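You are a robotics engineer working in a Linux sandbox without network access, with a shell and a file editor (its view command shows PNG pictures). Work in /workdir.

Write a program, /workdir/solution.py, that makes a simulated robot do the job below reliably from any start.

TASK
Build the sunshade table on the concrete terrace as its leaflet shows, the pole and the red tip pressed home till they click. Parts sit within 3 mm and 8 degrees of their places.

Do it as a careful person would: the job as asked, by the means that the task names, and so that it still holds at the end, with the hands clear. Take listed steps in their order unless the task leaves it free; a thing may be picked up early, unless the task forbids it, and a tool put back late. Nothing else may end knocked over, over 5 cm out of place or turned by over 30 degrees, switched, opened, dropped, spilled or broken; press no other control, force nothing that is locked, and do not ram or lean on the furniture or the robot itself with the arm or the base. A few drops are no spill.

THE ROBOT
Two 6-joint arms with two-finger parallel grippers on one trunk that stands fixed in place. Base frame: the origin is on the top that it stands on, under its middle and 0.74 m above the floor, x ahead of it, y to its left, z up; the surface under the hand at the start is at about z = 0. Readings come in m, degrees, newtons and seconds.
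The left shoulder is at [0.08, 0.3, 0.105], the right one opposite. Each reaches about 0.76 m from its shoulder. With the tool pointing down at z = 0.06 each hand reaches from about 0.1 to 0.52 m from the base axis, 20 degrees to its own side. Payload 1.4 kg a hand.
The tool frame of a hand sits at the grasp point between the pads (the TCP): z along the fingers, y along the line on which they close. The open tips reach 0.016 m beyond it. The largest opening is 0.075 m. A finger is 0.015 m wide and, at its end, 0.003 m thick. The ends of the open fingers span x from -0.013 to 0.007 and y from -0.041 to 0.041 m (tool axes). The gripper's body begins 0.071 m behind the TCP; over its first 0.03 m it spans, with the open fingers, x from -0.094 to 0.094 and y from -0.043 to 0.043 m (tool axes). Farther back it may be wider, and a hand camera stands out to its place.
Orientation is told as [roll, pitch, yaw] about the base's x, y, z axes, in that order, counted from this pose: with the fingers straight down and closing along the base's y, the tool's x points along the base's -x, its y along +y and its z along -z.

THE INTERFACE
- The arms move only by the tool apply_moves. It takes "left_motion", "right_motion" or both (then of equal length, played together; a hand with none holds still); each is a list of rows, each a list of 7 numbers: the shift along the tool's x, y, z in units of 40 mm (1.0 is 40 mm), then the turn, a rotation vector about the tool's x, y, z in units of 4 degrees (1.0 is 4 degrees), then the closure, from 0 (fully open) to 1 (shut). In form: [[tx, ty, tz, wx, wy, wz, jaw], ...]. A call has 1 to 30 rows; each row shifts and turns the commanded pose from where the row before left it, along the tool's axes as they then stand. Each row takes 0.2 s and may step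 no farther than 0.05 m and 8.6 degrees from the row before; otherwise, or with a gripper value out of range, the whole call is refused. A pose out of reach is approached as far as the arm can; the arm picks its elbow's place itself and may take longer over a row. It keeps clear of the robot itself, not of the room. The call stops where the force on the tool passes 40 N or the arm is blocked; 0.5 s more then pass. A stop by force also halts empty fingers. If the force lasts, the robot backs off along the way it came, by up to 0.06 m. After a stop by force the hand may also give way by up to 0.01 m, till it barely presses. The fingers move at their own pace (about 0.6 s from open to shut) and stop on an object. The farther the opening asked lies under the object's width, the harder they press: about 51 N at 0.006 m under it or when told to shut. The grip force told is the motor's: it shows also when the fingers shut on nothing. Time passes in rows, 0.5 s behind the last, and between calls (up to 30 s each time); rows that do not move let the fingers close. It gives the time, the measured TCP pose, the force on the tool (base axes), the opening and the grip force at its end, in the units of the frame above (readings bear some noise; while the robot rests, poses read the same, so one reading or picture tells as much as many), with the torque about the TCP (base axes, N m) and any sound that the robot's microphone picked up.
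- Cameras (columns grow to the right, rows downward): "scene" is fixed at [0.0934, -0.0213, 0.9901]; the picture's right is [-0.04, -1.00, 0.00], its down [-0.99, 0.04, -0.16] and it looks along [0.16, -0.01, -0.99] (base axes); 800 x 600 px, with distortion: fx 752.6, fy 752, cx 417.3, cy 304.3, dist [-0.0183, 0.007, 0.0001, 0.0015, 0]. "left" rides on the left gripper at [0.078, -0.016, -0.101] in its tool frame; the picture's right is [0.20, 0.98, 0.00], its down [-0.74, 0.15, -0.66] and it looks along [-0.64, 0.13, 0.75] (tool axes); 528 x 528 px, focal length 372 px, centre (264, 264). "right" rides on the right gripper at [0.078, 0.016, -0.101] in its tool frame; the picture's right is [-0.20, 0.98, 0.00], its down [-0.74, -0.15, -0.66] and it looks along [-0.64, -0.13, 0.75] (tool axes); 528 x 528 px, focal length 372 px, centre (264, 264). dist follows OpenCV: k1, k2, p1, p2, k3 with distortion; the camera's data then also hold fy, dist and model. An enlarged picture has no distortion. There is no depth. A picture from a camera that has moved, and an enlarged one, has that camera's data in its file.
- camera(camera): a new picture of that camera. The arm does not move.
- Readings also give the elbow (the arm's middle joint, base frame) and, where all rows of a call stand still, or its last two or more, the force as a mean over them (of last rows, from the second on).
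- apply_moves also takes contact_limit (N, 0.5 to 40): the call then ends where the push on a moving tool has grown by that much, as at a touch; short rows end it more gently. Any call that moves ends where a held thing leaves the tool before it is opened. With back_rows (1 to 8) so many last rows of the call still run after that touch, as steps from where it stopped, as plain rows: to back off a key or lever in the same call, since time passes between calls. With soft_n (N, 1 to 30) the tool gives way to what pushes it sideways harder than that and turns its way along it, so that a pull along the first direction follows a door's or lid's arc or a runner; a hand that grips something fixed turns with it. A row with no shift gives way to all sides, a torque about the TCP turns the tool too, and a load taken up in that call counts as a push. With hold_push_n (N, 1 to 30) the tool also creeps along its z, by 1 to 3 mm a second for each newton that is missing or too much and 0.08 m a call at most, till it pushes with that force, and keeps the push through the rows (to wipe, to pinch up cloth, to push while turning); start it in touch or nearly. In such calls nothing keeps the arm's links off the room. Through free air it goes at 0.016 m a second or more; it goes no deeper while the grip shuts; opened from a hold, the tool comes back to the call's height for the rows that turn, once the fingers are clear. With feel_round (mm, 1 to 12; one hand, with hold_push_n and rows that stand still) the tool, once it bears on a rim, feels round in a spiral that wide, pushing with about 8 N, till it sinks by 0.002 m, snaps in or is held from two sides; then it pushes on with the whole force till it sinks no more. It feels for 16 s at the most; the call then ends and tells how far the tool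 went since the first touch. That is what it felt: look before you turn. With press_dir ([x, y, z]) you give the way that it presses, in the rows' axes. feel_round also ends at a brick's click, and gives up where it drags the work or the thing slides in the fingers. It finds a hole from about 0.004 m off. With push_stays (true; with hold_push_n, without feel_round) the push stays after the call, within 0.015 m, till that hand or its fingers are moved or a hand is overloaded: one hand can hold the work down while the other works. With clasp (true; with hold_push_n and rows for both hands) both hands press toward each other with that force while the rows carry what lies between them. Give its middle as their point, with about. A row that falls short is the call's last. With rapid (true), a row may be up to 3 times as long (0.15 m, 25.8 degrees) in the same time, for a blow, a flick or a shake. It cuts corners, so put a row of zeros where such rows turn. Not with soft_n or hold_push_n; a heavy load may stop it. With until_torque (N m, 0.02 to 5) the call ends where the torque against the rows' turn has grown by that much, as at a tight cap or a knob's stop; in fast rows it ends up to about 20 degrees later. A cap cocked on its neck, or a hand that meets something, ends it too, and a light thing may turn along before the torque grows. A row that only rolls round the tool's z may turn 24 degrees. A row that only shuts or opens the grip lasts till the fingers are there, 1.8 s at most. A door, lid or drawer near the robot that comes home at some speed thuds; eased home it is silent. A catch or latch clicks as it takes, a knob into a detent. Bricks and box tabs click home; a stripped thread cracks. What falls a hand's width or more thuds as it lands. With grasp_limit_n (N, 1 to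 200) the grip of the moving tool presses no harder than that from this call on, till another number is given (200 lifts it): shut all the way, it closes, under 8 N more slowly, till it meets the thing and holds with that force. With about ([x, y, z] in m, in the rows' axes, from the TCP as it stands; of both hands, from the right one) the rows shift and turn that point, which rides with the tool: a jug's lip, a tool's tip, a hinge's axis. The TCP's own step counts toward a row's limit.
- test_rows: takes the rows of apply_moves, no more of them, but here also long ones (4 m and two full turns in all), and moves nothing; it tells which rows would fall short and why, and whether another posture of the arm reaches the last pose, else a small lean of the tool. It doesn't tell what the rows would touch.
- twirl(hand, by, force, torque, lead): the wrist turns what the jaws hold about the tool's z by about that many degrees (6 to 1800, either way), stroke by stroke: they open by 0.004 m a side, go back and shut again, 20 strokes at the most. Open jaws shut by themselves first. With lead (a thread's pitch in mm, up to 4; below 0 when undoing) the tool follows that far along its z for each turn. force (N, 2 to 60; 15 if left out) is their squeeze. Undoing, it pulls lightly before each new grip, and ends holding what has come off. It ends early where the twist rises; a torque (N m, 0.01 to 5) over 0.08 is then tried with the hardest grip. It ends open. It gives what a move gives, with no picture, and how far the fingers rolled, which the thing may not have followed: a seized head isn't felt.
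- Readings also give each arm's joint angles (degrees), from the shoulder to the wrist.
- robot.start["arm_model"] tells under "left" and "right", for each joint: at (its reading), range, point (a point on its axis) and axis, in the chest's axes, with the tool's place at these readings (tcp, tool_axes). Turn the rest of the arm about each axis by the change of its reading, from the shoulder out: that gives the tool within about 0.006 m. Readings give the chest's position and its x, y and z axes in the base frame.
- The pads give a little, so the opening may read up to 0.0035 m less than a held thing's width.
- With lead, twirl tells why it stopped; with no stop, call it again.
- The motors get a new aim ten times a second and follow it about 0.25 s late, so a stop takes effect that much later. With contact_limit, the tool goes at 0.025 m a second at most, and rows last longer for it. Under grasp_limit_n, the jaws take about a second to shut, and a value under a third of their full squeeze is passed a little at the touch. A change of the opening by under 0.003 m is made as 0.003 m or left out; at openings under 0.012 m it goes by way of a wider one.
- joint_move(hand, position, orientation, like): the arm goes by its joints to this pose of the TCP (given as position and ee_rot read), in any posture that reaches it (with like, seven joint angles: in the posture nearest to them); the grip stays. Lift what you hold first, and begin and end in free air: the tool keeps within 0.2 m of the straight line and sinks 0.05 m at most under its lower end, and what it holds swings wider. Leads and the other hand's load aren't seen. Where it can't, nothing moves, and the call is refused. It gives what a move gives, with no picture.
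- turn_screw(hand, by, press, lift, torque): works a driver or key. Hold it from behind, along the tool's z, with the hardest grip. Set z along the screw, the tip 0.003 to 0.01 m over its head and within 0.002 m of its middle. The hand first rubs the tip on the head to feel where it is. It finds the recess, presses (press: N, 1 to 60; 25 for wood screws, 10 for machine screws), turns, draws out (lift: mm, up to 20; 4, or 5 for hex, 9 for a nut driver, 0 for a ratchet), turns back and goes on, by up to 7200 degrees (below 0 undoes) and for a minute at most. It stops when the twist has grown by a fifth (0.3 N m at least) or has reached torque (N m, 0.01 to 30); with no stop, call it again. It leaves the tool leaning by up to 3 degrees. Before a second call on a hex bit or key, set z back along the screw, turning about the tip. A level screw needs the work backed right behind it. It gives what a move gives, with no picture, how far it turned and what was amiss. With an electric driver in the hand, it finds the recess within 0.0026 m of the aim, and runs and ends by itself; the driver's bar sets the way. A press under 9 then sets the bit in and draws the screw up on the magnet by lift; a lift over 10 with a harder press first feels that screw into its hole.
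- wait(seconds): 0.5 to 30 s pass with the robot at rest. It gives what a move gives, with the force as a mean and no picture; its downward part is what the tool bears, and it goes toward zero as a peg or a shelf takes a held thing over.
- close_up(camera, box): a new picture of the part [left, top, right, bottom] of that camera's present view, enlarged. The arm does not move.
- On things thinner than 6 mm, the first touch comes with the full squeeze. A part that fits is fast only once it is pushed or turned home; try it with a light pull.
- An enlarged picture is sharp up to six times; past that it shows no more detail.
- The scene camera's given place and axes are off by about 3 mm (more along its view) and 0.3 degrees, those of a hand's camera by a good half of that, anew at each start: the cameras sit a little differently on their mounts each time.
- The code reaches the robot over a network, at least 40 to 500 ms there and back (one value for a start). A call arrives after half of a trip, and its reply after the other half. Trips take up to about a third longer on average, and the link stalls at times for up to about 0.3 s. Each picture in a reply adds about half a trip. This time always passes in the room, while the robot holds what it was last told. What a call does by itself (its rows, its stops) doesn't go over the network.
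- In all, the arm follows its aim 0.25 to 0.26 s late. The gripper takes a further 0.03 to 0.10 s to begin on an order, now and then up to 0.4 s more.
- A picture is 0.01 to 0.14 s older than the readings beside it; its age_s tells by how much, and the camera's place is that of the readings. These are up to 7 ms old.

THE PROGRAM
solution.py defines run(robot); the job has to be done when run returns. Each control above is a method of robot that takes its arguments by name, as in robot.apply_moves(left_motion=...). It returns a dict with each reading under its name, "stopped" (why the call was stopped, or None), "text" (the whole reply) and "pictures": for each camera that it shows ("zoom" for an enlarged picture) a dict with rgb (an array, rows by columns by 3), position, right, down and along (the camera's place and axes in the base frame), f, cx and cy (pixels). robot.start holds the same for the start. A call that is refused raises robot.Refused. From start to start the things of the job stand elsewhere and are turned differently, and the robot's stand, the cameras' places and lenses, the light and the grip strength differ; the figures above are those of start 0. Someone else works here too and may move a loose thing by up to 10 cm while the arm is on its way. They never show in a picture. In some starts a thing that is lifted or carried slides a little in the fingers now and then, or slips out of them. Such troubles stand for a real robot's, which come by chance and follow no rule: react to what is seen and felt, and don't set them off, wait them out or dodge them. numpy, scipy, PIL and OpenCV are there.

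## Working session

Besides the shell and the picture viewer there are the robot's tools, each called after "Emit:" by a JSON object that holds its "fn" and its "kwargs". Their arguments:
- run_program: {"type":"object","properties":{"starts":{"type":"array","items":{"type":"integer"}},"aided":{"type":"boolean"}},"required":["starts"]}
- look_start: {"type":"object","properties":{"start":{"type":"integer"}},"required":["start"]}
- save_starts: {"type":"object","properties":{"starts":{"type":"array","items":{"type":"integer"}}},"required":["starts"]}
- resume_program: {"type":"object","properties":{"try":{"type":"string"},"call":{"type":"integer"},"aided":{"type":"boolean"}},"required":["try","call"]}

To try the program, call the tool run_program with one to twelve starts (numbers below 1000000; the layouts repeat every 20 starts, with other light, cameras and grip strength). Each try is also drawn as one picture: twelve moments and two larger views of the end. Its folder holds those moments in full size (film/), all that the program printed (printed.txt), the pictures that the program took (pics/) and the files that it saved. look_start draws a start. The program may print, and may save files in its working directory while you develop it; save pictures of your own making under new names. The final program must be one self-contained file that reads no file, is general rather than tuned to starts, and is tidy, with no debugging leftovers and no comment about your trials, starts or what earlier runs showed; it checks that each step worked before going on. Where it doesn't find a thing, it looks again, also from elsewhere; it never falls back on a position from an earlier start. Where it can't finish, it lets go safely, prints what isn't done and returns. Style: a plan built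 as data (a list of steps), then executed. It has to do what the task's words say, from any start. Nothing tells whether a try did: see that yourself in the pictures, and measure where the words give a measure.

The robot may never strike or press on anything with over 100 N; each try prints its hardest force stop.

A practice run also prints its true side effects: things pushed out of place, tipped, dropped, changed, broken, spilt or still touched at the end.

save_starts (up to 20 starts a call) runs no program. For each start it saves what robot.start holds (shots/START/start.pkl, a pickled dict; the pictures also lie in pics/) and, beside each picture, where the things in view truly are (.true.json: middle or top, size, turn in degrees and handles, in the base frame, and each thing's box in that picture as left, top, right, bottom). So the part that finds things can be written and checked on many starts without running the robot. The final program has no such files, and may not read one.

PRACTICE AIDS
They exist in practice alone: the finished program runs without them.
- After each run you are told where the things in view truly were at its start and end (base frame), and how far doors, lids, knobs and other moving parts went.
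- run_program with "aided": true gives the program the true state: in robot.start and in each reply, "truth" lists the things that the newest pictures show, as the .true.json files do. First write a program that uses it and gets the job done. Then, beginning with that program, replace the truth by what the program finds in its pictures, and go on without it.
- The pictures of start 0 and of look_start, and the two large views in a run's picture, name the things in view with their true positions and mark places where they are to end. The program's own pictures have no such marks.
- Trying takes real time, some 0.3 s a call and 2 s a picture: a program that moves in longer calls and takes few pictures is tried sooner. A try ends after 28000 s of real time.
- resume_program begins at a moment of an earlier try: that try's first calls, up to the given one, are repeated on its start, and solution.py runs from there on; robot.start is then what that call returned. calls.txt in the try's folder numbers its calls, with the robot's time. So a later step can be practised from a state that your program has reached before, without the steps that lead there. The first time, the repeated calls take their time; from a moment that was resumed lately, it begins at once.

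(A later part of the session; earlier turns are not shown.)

View /workdir/view/a.png

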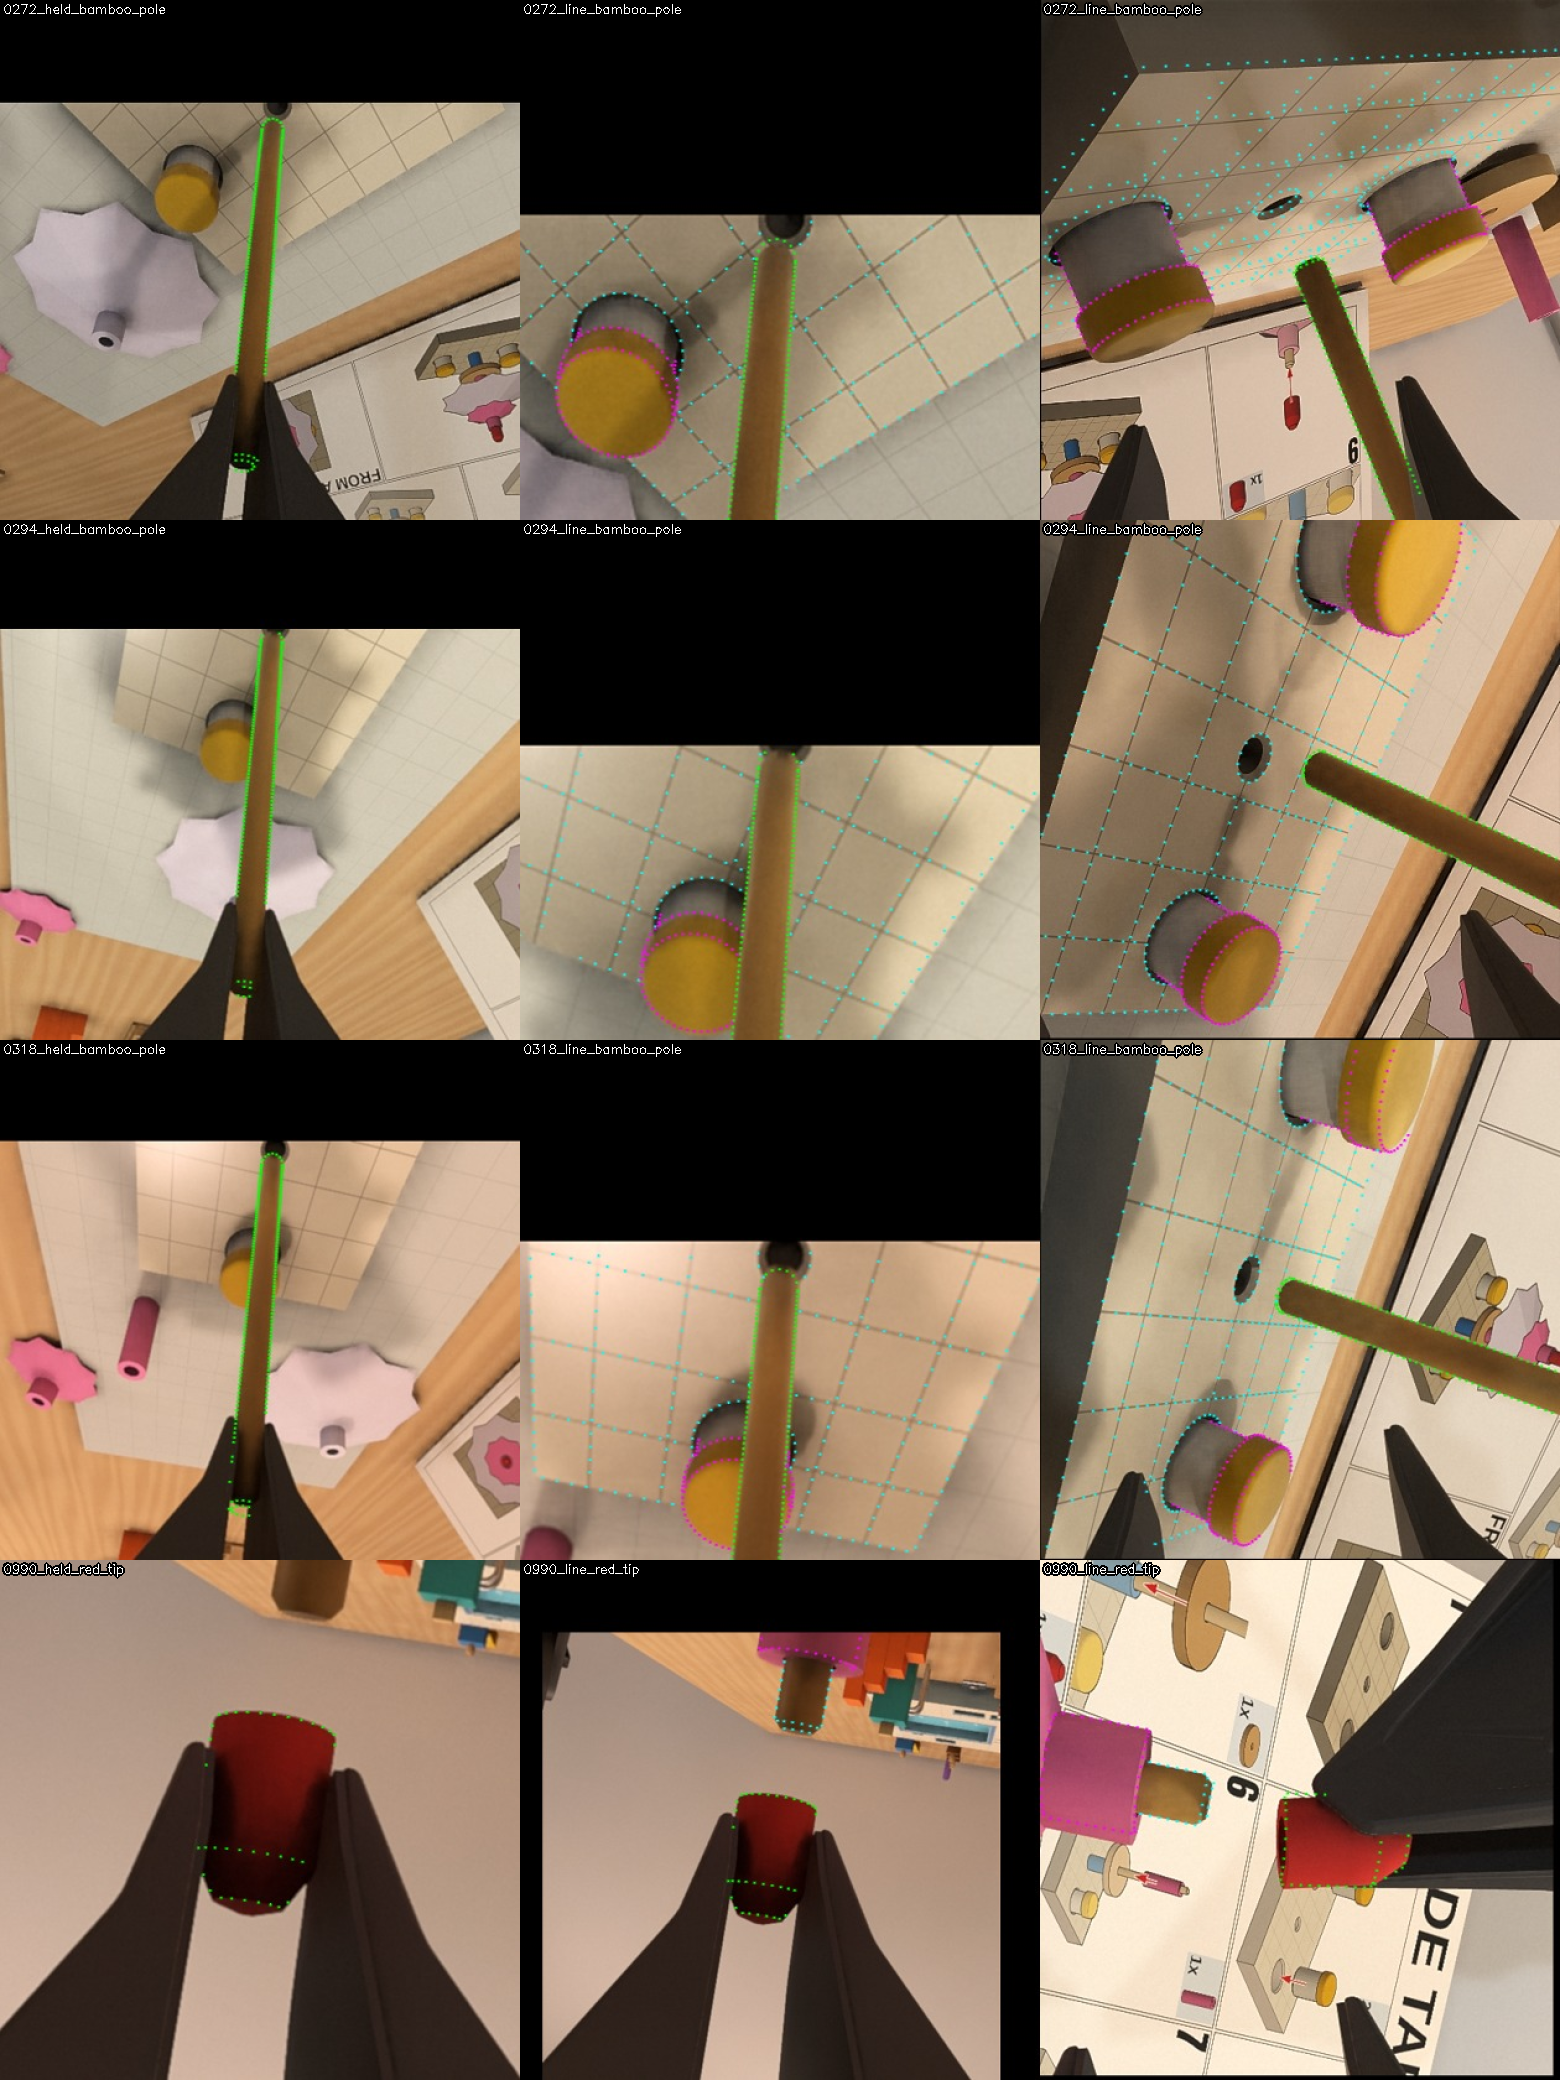

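```bash
cd /workdir; wc -l src/*; cat src/00_head.py src/10_math.py src/20_shapes.py src/25_kit.py
```

```text
    23 src/00_head.py
    87 src/10_math.py
   137 src/20_shapes.py
   131 src/25_kit.py
   212 src/30_vision.py
    73 src/40_chain.py
   261 src/42_arm.py
   109 src/50_room.py
   184 src/60_setup.py
   146 src/65_find.py
   214 src/70_grasp.py
   205 src/75_sight.py
   261 src/80_build.py
  2043 total
"""Builds the toy sunshade table on its terrace, step by step as the leaflet shows.

Everything is measured in pictures: the scene camera finds the things, the hand cameras
calibrate the arms on the terrace and line each part up with its seat.  Lengths are in
metres and angles in radians unless a name says otherwise.
"""
from collections import Counter, namedtuple
from contextlib import suppress

import cv2
import numpy as np
from scipy.optimize import least_squares
from scipy.spatial.transform import Rotation

MM = 1e-3
DEG = np.pi / 180
HANDS = ('left', 'right')
EX, EY, EZ = np.eye(3)


class Trouble(Exception):
    """An attempt at a step did not work."""


# ---------------------------------------------------------------- poses

def norm(v):
    return np.linalg.norm(v, axis=-1)


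def unit(v):
    return v / (norm(v)[..., None] + 1e-12)


def turn(vector):
    return Rotation.from_rotvec(vector).as_matrix()


def turn_of(matrix):
    return Rotation.from_matrix(matrix).as_rotvec()


def about(axis, angle):
    """Rotations about the x (0), y (1) or z (2) axis."""
    i, j = (axis + 1) % 3, (axis + 2) % 3
    out = np.zeros(np.shape(angle) + (3, 3))
    out[..., axis, axis] = 1
    out[..., i, i] = out[..., j, j] = np.cos(angle)
    out[..., j, i] = np.sin(angle)
    out[..., i, j] = -np.sin(angle)
    return out


def pose(rotation=np.eye(3), place=(0, 0, 0)):
    shape = np.broadcast_shapes(np.shape(rotation)[:-2], np.shape(place)[:-1])
    out = np.zeros(shape + (4, 4))
    out[..., :3, :3], out[..., :3, 3], out[..., 3, 3] = rotation, place, 1
    return out


def shift(x=0.0, y=0.0, z=0.0):
    return pose(place=np.stack(np.broadcast_arrays(x, y, z), -1))


def spin(angle):
    return pose(about(2, angle))


def twist(x):
    return pose(turn(x[..., 3:]), x[..., :3])


def inverse(frame):
    back = np.swapaxes(frame[..., :3, :3], -1, -2)
    return pose(back, -(back @ frame[..., :3, 3:])[..., 0])


def carry(frame, points):
    """Points (n, 3) given in a frame, or in each of many frames, in the parent's axes."""
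    return points @ np.swapaxes(frame[..., :3, :3], -1, -2) + frame[..., None, :3, 3]


def aligning(a, b):
    """The smallest rotation that takes direction a to direction b."""
    axis = np.cross(a, b)
    return turn(unit(axis) * np.arctan2(norm(axis), np.dot(a, b)))


def heading(v):
    return np.arctan2(v[..., 1], v[..., 0])


def wrap(angle, period=2 * np.pi):
    return (angle + period / 2) % period - period / 2


def combine(*values):
    """All combinations of the given values, as one flat array for each."""
    return [a.ravel() for a in np.meshgrid(*values, indexing='ij')]


def tool_reading(reply, hand):
    tilt = Rotation.from_euler('xyz', reply[hand + '_ee_rot'], degrees=True).as_matrix()
    return pose(tilt @ about(1, np.pi), reply[hand + '_position'])


def camera_reading(picture):
    axes = np.column_stack([picture[k] for k in ('right', 'down', 'along')])
    return pose(turn(turn_of(axes)), picture['position'])


# ---------------------------------------------------------------- shapes
# An edge is a row: point, direction, and 1 for a thin dark line or 0 for a step in colour.

def segment(a, b, spacing, thin=0):
    a, b = np.asarray(a, float), np.asarray(b, float)
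    n = max(2, int(norm(b - a) / spacing))
    along = (np.arange(n)[:, None] + 0.5) / n
    return np.c_[a + along * (b - a), np.tile(unit(b - a), (n, 1)), np.full(n, thin)]


def loop(corners, spacing, thin=0):
    return np.vstack([segment(a, b, spacing, thin) for a, b in zip(corners, np.roll(corners, -1, 0))])


def circle(radius, z, y=0.0, spacing=2.5 * MM):
    n = int(np.clip(2 * np.pi * radius / spacing, 8, 48))
    c, s = np.cos(np.arange(n) * 2 * np.pi / n), np.sin(np.arange(n) * 2 * np.pi / n)
    return np.c_[radius * c, y + radius * s, np.full(n, z), -s, c, np.zeros((n, 2))]


class Box:
    """A block between two corners (mm); its upper rim and any marks show as edges."""

    colours = ()

    def __init__(self, low, high, spacing=4, marks=()):
        self.low, self.high = np.array(low) * MM, np.array(high) * MM
        (x0, y0, _), (x1, y1, z) = self.low, self.high
        rim = loop([(x0, y0, z), (x1, y0, z), (x1, y1, z), (x0, y1, z)], spacing * MM)
        self.fixed_edges = np.vstack([rim, *marks])
        self.skin = np.transpose(combine(*zip(self.low, self.high)))

    def distance(self, points):
        out = np.maximum(self.low - points, points - self.high)
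        return norm(np.maximum(out, 0)) + np.minimum(out.max(-1), 0)

    def inside(self, points, depth):
        return np.maximum(self.low - points, points - self.high).max(-1) < -depth

    def edges(self, eye):
        return self.fixed_edges


class Lathe:
    """A round thing on its z axis; its profile and the rings that show are (radius, height) in mm.

    colours are (name, from, to) bands of height.  With star, it has that polygon as its lowest rim.
    """

    def __init__(self, profile, rings=(), colours=(), star=None):
        self.profile = np.array(profile) * MM
        self.radius, self.height = self.profile.max(0)
        self.low = np.array([-self.radius, -self.radius, 0])
        self.high = np.array([self.radius, self.radius, self.height])
        self.border = np.vstack([(0, 0), self.profile, (0, self.height)])
        self.sides = list(zip(self.profile[:-1], self.profile[1:]))
        self.rings = np.vstack([circle(*ring, spacing=1.5 * MM) for ring in np.array(rings or profile) * MM])
        self.bores = 2 * norm(self.rings[:, :2]) < self.width(self.rings[:, 2]) - 2 * MM
        self.star = np.zeros((0, 7))
        if star is not None:
            self.star, self.sides = loop(np.array(star) * MM, 3 * MM), self.sides[-1:]
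        spacing = max(3 * MM, self.radius / 6)
        nodes = np.vstack([segment((*a, 0), (*b, 0), spacing)[:, :2]
                           for a, b in zip(self.border[:-1], self.border[1:])])
        self.skin = np.vstack([circle(r, z, spacing=spacing)[:, :3] for r, z in nodes])
        self.colours = [(name, self.skin[(self.skin[:, 2] >= a * MM) & (self.skin[:, 2] <= b * MM)])
                        for name, a, b in colours]

    def width(self, z):
        return 2 * np.interp(z, self.profile[:, 1], self.profile[:, 0], left=-1, right=-1)

    def distance(self, points):
        r, z = np.hypot(points[..., 0], points[..., 1]), points[..., 2]
        nearest = np.inf
        for (r0, z0), (dr, dz) in zip(self.border, np.diff(self.border, axis=0)):
            t = np.clip(((r - r0) * dr + (z - z0) * dz) / (dr * dr + dz * dz), 0, 1)
            nearest = np.minimum(nearest, np.hypot(r - r0 - t * dr, z - z0 - t * dz))
        return np.where(2 * r < self.width(z), -nearest, nearest)

    def inside(self, points, depth):
        return self.distance(points) < -depth

    def edges(self, eye):
        edge_on = abs(eye[2] - self.rings[:, 2]) < 0.25 * norm(eye[:2])
        out = [self.star, self.rings[~(edge_on & (self.bores | (self.rings[:, :2] @ eye[:2] < 0)))]]
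        for (r0, z0), (r1, z1) in self.sides:
            if z1 - z0 < 2 * MM:
                continue
            ratio = (r0 + (r1 - r0) * (eye[2] - z0) / (z1 - z0)) / (norm(eye[:2]) + 1e-9)
            for sign in (-1, 1) if abs(ratio) < 1 else ():
                way = about(2, heading(eye) + sign * np.arccos(ratio))[:, 0]
                out.append(segment(r0 * way + z0 * EZ, r1 * way + z1 * EZ, 1.5 * MM))
        return np.vstack(out)


class Thing:
    """A shape at a pose in the base frame."""

    def __init__(self, name, shape, frame=None):
        self.name, self.shape, self.pose = name, shape, frame

    @property
    def middle(self):
        return carry(self.pose, (self.shape.low + self.shape.high)[None] / 2)[0]

    def gap(self, centres, radii, weights=1, limit=60 * MM):
        """The least weighted clearance, up to a limit, of each set of balls from this thing."""
        local = carry(inverse(self.pose), centres)
        gaps = np.maximum(self.shape.low - local, local - self.shape.high).max(-1) - radii
        near = gaps < limit
        gaps[near] = self.shape.distance(local[near]) - np.broadcast_to(radii, near.shape)[near]
        return np.minimum((gaps * weights).min(-1), limit)

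    def hides(self, eye, points):
        local = carry(inverse(self.pose), np.vstack([eye, points]))
        rays = local[1:] - local[0] + 1e-12
        ends = (np.array([self.shape.low, self.shape.high])[:, None] - local[0]) / rays
        first, last = np.maximum(ends.min(0).max(1), 0), np.minimum(ends.max(0).min(1), 1)
        hit = first < last
        along = first[hit, None] + (last - first)[hit, None] * np.linspace(0.02, 0.98, 20)
        hit[hit] = self.shape.inside(local[0] + along[..., None] * rays[hit, None], 0.15 * MM).any(1)
        return hit


class Balls:
    """Balls (rows of centre and radius) that stand for an arm."""

    def __init__(self, balls):
        self.centres, self.radii = balls[:, :3], balls[:, 3]

    def hides(self, eye, points):
        to, rays = self.centres - eye, points - eye
        along = np.clip(rays @ to.T / (rays ** 2).sum(1)[:, None], 0, 1)
        miss = norm(along[..., None] * rays[:, None] - to)
        return (miss < self.radii + 0.8 * MM)[:, norm(to) > self.radii + 8 * MM].any(1)


# ---------------------------------------------------------------- the kit
# The terrace and what stands about it are given in the frame of the site: on the table
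# under the terrace's middle, x toward the leaflet, y along the work board.

COLOURS = {  # hue and its spread in degrees, least and most saturation
    'yellow': (46, 10, 0.56, 2), 'white': (0, 400, -0.02, 0.3), 'wood': (36, 12, 0.33, 0.85), 'blue': (207, 25, 0.25, 2),
    'pink': (339, 17, 0.26, 0.8), 'lavender': (305, 80, 0.008, 0.22), 'red': (4, 15, 0.52, 2)}
SURFACES = ('table', 'board', 'terrace')
DECK = 24 * MM
POLE_TOP = 157 * MM
WELL = 48 * MM
POINTS = 9
BORE = 4.45


def terrace_marks():
    lines = [segment((x, -67 * MM, DECK), (x, 67 * MM, DECK), 4 * MM, 1) for x in np.arange(-40, 41, 20) * MM]
    lines += [segment((-52 * MM, y, DECK), (52 * MM, y, DECK), 4 * MM, 1) for y in np.arange(-50, 51, 20) * MM]
    lines, rims = np.vstack(lines), []
    for y, radius in (-WELL, 13.7 * MM), (0, 5.8 * MM), (WELL, 13.7 * MM):
        lines = lines[np.hypot(lines[:, 0], lines[:, 1] - y) > radius + 3 * MM]
        rims.append(circle(radius, DECK, y))
    return rims + [lines]


def canopy(radius, notch_height, shoulder, height, colour):
    angles = np.arange(2 * POINTS) * np.pi / POINTS
    radii = np.tile([radius, 0.87 * radius], POINTS)
    star = np.c_[radii * np.cos(angles), radii * np.sin(angles), np.tile([0.7, notch_height], POINTS)]
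    return Lathe([(radius, 0.5), (0.87 * radius, notch_height - 0.3), (8, shoulder), (8, height)],
                 [(8, shoulder), (8, height), (BORE, height)], [(colour, 3, height + 1)], star)


def tube(radius, height, colour):
    rings = [(r, z) for r in (BORE, radius) for z in (0, height)]
    return Lathe([(radius, 0), (radius, height)], rings, [(colour, -1, height + 1)])


TERRACE = Box((-55, -70, 6), (55, 70, 24), marks=terrace_marks())
BOARD = Box((-110, -300, 0), (130, 300, 6), 10)
STAND = Box((35, 222, 6), (75, 262, 24))
PEG = Lathe([(3.5, 0), (3.5, 10)])
PEGS = (-50, 135, 6), (-50, 205, 6), (50, 150, 6)
BOARD_COLOUR = np.array([186, 186, 172])
TABLE = Box((-2000, -2000, -50), (2000, 2000, 0), 1000)
WALL = Box((370, -2000, 0), (500, 2000, 2000), 1000)
POOLSIDE = Box((-90, -800, 0), (200, -480, 95), 1000)
OTHER_LEAFLET = Box((130, -1200, 0), (500, -440, 280), 1000)
LEAFLET = Box((0, -210, -3), (305, 210, 0), 8)
LEAFLET_ROOM = Box((-5, -220, -15), (312, 220, 4), 1000)
LEAFLET_SLOPE = 60 * DEG
CLUTTER = Box((140, -500, 0), (700, 500, 60), 1000)
ARM_FOOT = Box((-50, -130, 0), (50, 130, 58), 1000)
BOOM = Box((-300, -55, 0), (55, 55, 1000), 1000)


# holds: (height on the part's axis, place along the fingers) in mm, best first.  squeeze: grip force in N.
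# leans: the tilts in degrees at which it can rest.  period: the turn in degrees after which it looks the same.
# two_way: both ends are alike.  holder: where the board keeps it, in mm.
Kind = namedtuple('Kind', 'name shape holds squeeze leans period two_way holder', defaults=(10, False, None))

STOOL = Kind('stool', Lathe([(10.9, 0), (12, 1.2), (12, 28.9), (14, 29), (14, 35.5), (12.5, 37)],
                   [(12, 1.2), (12, 28.9), (14, 29), (13.6, 36.3)], [('white', -1, 27), ('yellow', 29.5, 38)]),
             [(33, 7), (33, 10), (14, 7)], 20, (0, 86, 180))
POLE = Kind('bamboo pole', Lathe([(3, 0), (4, 1), (4, 146), (3, 147)], colours=[('wood', -1, 148)]),
            [(134, 5), (110, 13)], 40, (90,), two_way=True, holder=(55, 242, 10))
SHORT_SLEEVE = Kind('short blue sleeve', tube(8, 30, 'blue'), [(21, 7), (21, 11), (21, 13)], 12, (0, 90), two_way=True)
LONG_SLEEVE = Kind('long pink sleeve', tube(8, 50, 'pink'), [(40, 7), (38, 11), (38, 13)], 12, (0, 90), two_way=True)
TABLE_TOP = Kind('round table top', tube(27.8, 8, 'wood'), [(4, 10), (6, 13)], 20, (0,), two_way=True, holder=(50, 150, 11))
LARGE_CANOPY = Kind('large canopy', canopy(64, 3.4, 25.4, 42, 'lavender'), [(37, 9), (38, 12)], 12, (0,), 360 // POINTS)
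SMALL_CANOPY = Kind('small canopy', canopy(34, 2, 13, 28, 'pink'), [(23, 9), (24, 12)], 12, (0,), 360 // POINTS)
TIP = Kind('red tip', Lathe([(7, 0), (7, 15), (3.9, 20), (1, 21)], [(4.3, 0), (7, 0), (7, 15), (3.9, 20)], [('red', -1, 22)]),
           [(11, 12), (9, 13), (8, 15), (13, 12), (12, 14.5)], 20, (0, 90))


class Part(Thing):
    """A part of the kit; seat is its pose on the terrace once it is built in."""

    def __init__(self, kind):
        super().__init__(kind.name, kind.shape)
        self.kind, self.seat, self.clicked = kind, None, False

    @property
    def pivot(self):
        """The frame that it rocks about: at its foot if it stands, else at its middle."""
        return self.pose if self.pose[2, 2] > 0.7 else pose(self.pose[:3, :3], self.middle)

    @property
    def size(self):
        return norm(self.shape.high - self.shape.low)

    def resting(self):
        """Its poses at rest on the level z = 0, with its middle over the origin."""
        frames = []
        for lean in self.kind.leans:
            turns = np.arange(0, 180 if self.kind.two_way else 360, 10) if lean % 180 else np.zeros(1)
            turns = np.arange(0, self.kind.period, 4) if self.kind.period > 10 else turns
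            leaning = pose(about(1, lean * DEG)) @ shift(z=-self.shape.height / 2)
            frames += list(shift(z=-carry(leaning, self.shape.skin)[:, 2].min()) @ spin(turns * DEG) @ leaning)
        return np.array(frames)

    def leeway(self, shift_mm, tilt_deg):
        """Play for a fit: shifts along the base's axes, tilts and, for a canopy, its turn."""
        return [play([self], self.pivot, 0, (tilt_deg, tilt_deg, 4 * (self.kind.period > 10))),
                play([self], pose(place=self.middle), shift_mm, 0)]

    def rockings(self):
        """Its pose, and that pose tilted a little every way."""
        tilt, way = combine(np.array([3.5, 7]) * DEG, np.arange(0, 360, 45) * DEG)
        rocked = self.pivot @ spin(way) @ pose(about(1, tilt)) @ spin(-way)
        return [self.pose, *(rocked @ inverse(self.pivot) @ self.pose)]


# ---------------------------------------------------------------- the plan
# seat: y and z of the part's foot on the terrace, in mm.  mouth: the foot's height when the fit begins.
# on_pole: it goes over the pole, not into the terrace.  press: it has to be pressed till it clicks, with up to so many N.

Step = namedtuple('Step', 'name kind seat mouth on_pole press', defaults=(False, 0))

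PLAN = [
    Step('stool into the left well', STOOL, (48, 10.5), 24),
    Step('stool into the right well', STOOL, (-48, 10.5), 24),
    Step('pole into the terrace', POLE, (0, 10), 24, press=39),
    Step('short sleeve onto the pole', SHORT_SLEEVE, (0, 24), 157, on_pole=True),
    Step('table top onto the pole', TABLE_TOP, (0, 54), 157, on_pole=True),
    Step('long sleeve onto the pole', LONG_SLEEVE, (0, 62), 157, on_pole=True),
    Step('large canopy onto the pole', LARGE_CANOPY, (0, 88), 133, on_pole=True),
    Step('small canopy onto the pole', SMALL_CANOPY, (0, 118), 145, on_pole=True),
    Step('red tip onto the pole', TIP, (0, 147.5), 157, on_pole=True, press=24),
]
```

```bash
cd /workdir; cat src/80_build.py
```

```text
# ---------------------------------------------------------------- building

ATTEMPTS = 8


class Builder:
    """Carries out the steps of the plan."""

    def __init__(self, robot):
        self.bench = Bench(robot)
        self.room, self.finder, self.planner = self.bench.room, Finder(self.bench), Planner(self.bench)
        self.gauge = Gauge(self.bench, self.finder)
        self.misses, self.placed = 0, None

    def holder(self):
        return next((arm for arm in self.room.arms if arm.held), None)

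    def clear_off(self, arm):
        """Rises straight up till the hand and what it holds are clear of everything."""
        tools = shift(z=np.arange(0, 170, 6) * MM) @ arm.tool
        q = arm.solve(tools)
        reachable = np.logical_and.accumulate(arm.chain.slack(q) > 1 * DEG)
        best = np.argmax(np.minimum(self.room.gap(arm, q), 12 * MM) + reachable)
        if not best:
            return
        if arm.held:
            left = arm.glide(tools[best], arm.in_hand[:3, 3], 1.2 * MM, 10 * MM, snug=True)
        else:
            left = arm.glide(tools[best], across=2.5 * MM, step=15 * MM)
        if left > 6 * MM:
            raise Trouble('the %s hand does not come free' % arm.hand)

    def grip(self, pick):
        """Takes hold of a part, after a last look at it."""
        arm, part = pick.arm, pick.part
        part.pose = pick.part_pose
        grasp = inverse(part.pose) @ pick.tool
        width, rise = grip_width(part.shape, grasp), self.planner.headroom(part, part.pose, pick.tool)
        self.bench.rest(self.room.other(arm))
        arm.open(width + max(pick.spread, SPREADS[0]))
        self.room.travel(arm, arm.solve(shift(z=rise) @ pick.tool))
        if not self.gauge.before_grip(arm, part):
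            part.pose = None
            raise Trouble('the %s is no longer where it was' % part.name)
        if pick.spread < SPREADS[0]:
            arm.open(width + pick.spread)
        goal = part.pose @ grasp
        lowest = (carry(goal, FINGER[:, :3])[:, 2] - FINGER[:, 3]).min() - self.bench.ground(part.middle)
        goal = shift(z=max(0, 0.8 * MM - lowest)) @ goal
        across = min(1.5 * MM, pick.spread / 6)
        arm.settle(shift(z=arm.tool[2, 3] - goal[2, 3]) @ goal, across=across)
        left = arm.glide(goal, across=across, step=12 * MM)
        if left > 4 * MM:
            raise Trouble('the hand does not get down to the %s' % part.name)
        arm.shut(part.kind.squeeze)
        log('  gripped', arm.hand, 'width %.1f of %.1f' % (arm.width / MM, width / MM), 'left %.1f' % (left / MM))  #D
        if not 0.85 * width - 2.5 * MM < arm.width < width + 3 * MM:
            arm.open(width + pick.spread)
            raise Trouble('the fingers did not close on the %s' % part.name)
        part.pose = pose(place=-arm.tool[:3, 1] * (inverse(arm.tool) @ part.pose @ shift(z=grasp[2, 3]))[1, 3]) @ part.pose
        arm.hold(part)

    def let_go(self, arm, frame):
        """Opens the fingers a little and draws back; the part is then expected at a pose."""
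        part = arm.held
        arm.relax()
        arm.open(arm.width + 13 * MM)
        part.pose = frame
        self.clear_off(arm)

    def lay_down(self, arm, wanted=None):
        """Puts the held part down: at the pose wanted if it can, else wherever it goes best."""
        part = arm.held
        frame, lift = self.planner.drop_off(arm, wanted)
        self.room.travel(arm, arm.solve(shift(z=30 * MM) @ lift @ frame @ inverse(arm.in_hand)))
        with suppress(Trouble):
            self.gauge.in_fingers(arm)
        goal, foot = lift @ frame @ inverse(arm.in_hand), arm.in_hand[:3, 3]
        slotted = part.kind is POLE and frame[2, 2] > 0.7
        arm.settle(shift(z=20 * MM) @ goal, foot)
        left = arm.glide(shift(z=-2 * MM) @ goal, foot, (2 - slotted) * MM, 4 * MM, snug=slotted)
        if slotted and left > 8 * MM:
            raise Trouble('the pole does not go back into its stand')
        self.let_go(arm, frame)

    def take(self, pick):
        """Picks a part up, and lays it down again if the pick is to that end."""
        self.misses = 0
        self.grip(pick)
        self.clear_off(pick.arm)
        self.gauge.in_fingers(pick.arm)
        if pick.stop is not None:
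            self.lay_down(pick.arm, pick.stop)

    def fetch(self, step):
        """Gets a step's part into a hand in such a way that it can be built in."""
        for _ in range(4):
            self.take(self.planner.plan(self.finder.survey(step.kind), step))
            if self.holder():
                return
        raise Trouble('the %s does not come to lie as it should' % step.kind.name)

    def insert(self, arm, step):
        """Lines the held part up with its seat and lowers it."""
        part, helper = arm.held, self.room.other(arm)
        frame = self.planner.release(arm, step)
        hover = (POLE_TOP if step.on_pole else DECK) + HOVER

        def tool_for(height):
            return shift(z=height - frame[2, 3]) @ frame @ inverse(arm.in_hand)

        self.bench.rest(helper)
        self.room.travel(arm, arm.solve(tool_for(hover)))
        arm.settle(tool_for(hover), arm.in_hand[:3, 3])
        heights = hover + 25 * MM, hover, (hover + frame[2, 3]) / 2, frame[2, 3]
        self.gauge.line_up(arm, step, [arm.solve(tool_for(height)) for height in heights])
        entry = (arm.in_hand @ shift(z=hover - HOVER - step.mouth * MM))[:3, 3]
        arm.settle(tool_for(hover), entry, 1 * MM, 0.7 * DEG)
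        arm.glide(tool_for(step.mouth * MM + 5 * MM), entry, 1 * MM, 5 * MM)
        lead = min(7, 0.6 * (step.mouth - step.seat[1])) * MM
        left = arm.glide(tool_for(step.mouth * MM - lead), entry, 0.6 * MM, 2 * MM, snug=True)
        off = self.gauge.measure(helper, part, step, 10 * MM)
        part.pose = arm.tool @ arm.in_hand
        log('  entered, left %.1f' % (left / MM))  #D
        depth = lead - left if off is None else (step.mouth - step.seat[1]) * MM - off[2, 3]
        if depth < 2.5 * MM or off is not None and norm(off[:2, 3]) > 2.5 * MM:
            raise Trouble('the %s has not found its way in' % part.name)
        if step.press and leverage(arm, arm.q) < PRESS_LEVER:
            self.press(arm, step.press)
        else:
            line = shift(*-arm.miss(tool_for(frame[2, 3]), entry)[0][:2])
            left = arm.glide(line @ tool_for(frame[2, 3]), entry, 0.8 * MM, 6 * MM, snug=not step.press)
        log('  lowered, left %.1f' % (left / MM), 'drop %.0f' % (frame[2, 3] / MM - step.seat[1]), 'lever %.0f' % (leverage(arm, arm.q) / MM))  #D
        self.placed = part
        self.let_go(arm, shift(z=step.seat[1] * MM - frame[2, 3]) @ frame)

    def press(self, arm, most):
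        arm.shut(200)
        arm.held.clicked = arm.press(arm.in_hand[:3, 3], most)

    def press_from_above(self, part, step):
        """Takes a part that stands loose in its seat with the hand that can push best, and presses it."""
        self.bench.rest()
        pick = self.planner.plan_press(part)
        self.grip(pick)
        log('  lever %.0f' % (leverage(pick.arm, pick.arm.q) / MM))  #D
        self.press(pick.arm, 39)
        self.let_go(pick.arm, self.bench.terrace.pose @ seat_of(step))

    def check(self, part, step):
        """Sees to it that a part let go at its seat sits there, pressed home if need be; then it counts as built."""
        off = np.eye(4) if part.clicked else self.gauge.inspect(part, step)
        if off is None:
            expected, part.pose = part.pose, None
            try:
                self.finder.survey(part.kind)
            finally:
                self.placed, part.pose = (part, expected) if part.pose is None else (None, part.pose)
            raise Trouble('the %s is not seen at its seat' % part.name)
        if step.press and not part.clicked and upright(off):
            self.press_from_above(part, step)
            if not part.clicked:
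                raise Trouble('the %s has not clicked' % part.name)
        self.placed = None
        if not part.clicked and not seated(off, part.kind):
            self.take(self.planner.plan([part], step))
            raise Trouble('the %s did not sit as it should' % part.name)
        true_seat(part)  #D
        part.seat = seat_of(step) @ spin(heading(off[:, 0]))
        part.pose = self.bench.terrace.pose @ part.seat

    def review(self):
        """Takes the topmost part off again if a canopy has been turned since it was built in."""
        self.bench.rest()
        built, turned = self.bench.built(), self.gauge.turned_canopies()
        if turned:
            built[-1].seat = None
            self.take(self.planner.plan(built[-1:], PLAN[len(built) - 1]))
            if self.holder() and turned[0] is not built[-1]:
                self.lay_down(self.holder())
            raise Trouble('the %s has been turned and is done anew' % turned[0].name)

    def attempt(self, step):
        """Carries a step on from where it stands; after two misses with one grasp, the part is taken anew."""
        arm = self.holder()
        if arm and (self.misses > 1 or arm.held.kind is not step.kind):
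            self.lay_down(arm)
        elif arm:
            self.bench.rest()
            self.bench.follow_terrace()
        if not self.holder() and not self.placed:
            self.review()
            self.fetch(step)
        if self.holder():
            self.misses += 1
            self.insert(self.holder(), step)
        self.check(self.placed, step)

    def recover(self):
        """Gets both hands into free air after a trouble; what can't be lifted, or is at its seat, is let go."""
        for arm in self.room.arms:
            with suppress(Trouble):
                arm.send([arm.aim] * 3)
                if arm.held and arm.width < 0.5 * grip_width(arm.held.shape, inverse(arm.in_hand)):
                    arm.held.pose = None
                    arm.open(20 * MM)
                if arm.held and arm.clicked:
                    arm.held.clicked, self.placed = True, arm.held
                if not arm.held or arm.held is not self.placed:
                    self.clear_off(arm)
                    continue
            with suppress(Trouble):
                if arm.held:
                    self.placed = arm.held if norm((arm.held.pose - self.bench.terrace.pose)[:2, 3]) < 0.06 else None
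                    self.let_go(arm, arm.held.pose)
                else:
                    arm.open(arm.width + 8 * MM)
                    self.clear_off(arm)

    def to_do(self):
        return PLAN[len(self.bench.built()):]

    def build(self):
        """Carries out the steps of the plan in their order, with several attempts at each."""
        attempts = Counter()
        while self.to_do() and attempts[self.to_do()[0].name] < ATTEMPTS:
            step = self.to_do()[0]
            self.planner.whim = attempts[step.name]
            attempts[step.name] += 1
            try:
                log('=====', step.name)  #D
                self.attempt(step)
            except (Trouble, ValueError) as trouble:
                print('%s: %s' % (step.name, trouble))
                log('TROUBLE', trouble if isinstance(trouble, Trouble) else traceback.format_exc())  #D
                self.recover()

    def finish(self):
        """Puts down what a hand still holds, takes both hands away from the work and tells what isn't done."""
        arm, turned = self.holder(), []
        with suppress(Exception):
            if arm:
                self.lay_down(arm)
        with suppress(Exception):
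            self.bench.rest()
            turned = self.gauge.turned_canopies()
        faults = [step.name for step in self.to_do()] + ['turning the %s true' % part.name for part in turned]
        print('Not done: ' + '; '.join(faults) if faults else 'The sunshade table is built.')


def run(robot):
    builder = Builder(robot)
    try:
        builder.bench.prepare()
        builder.build()
    except Exception as trouble:
        print('Cannot go on:', trouble)
        log(traceback.format_exc())  #D
    builder.finish()
```

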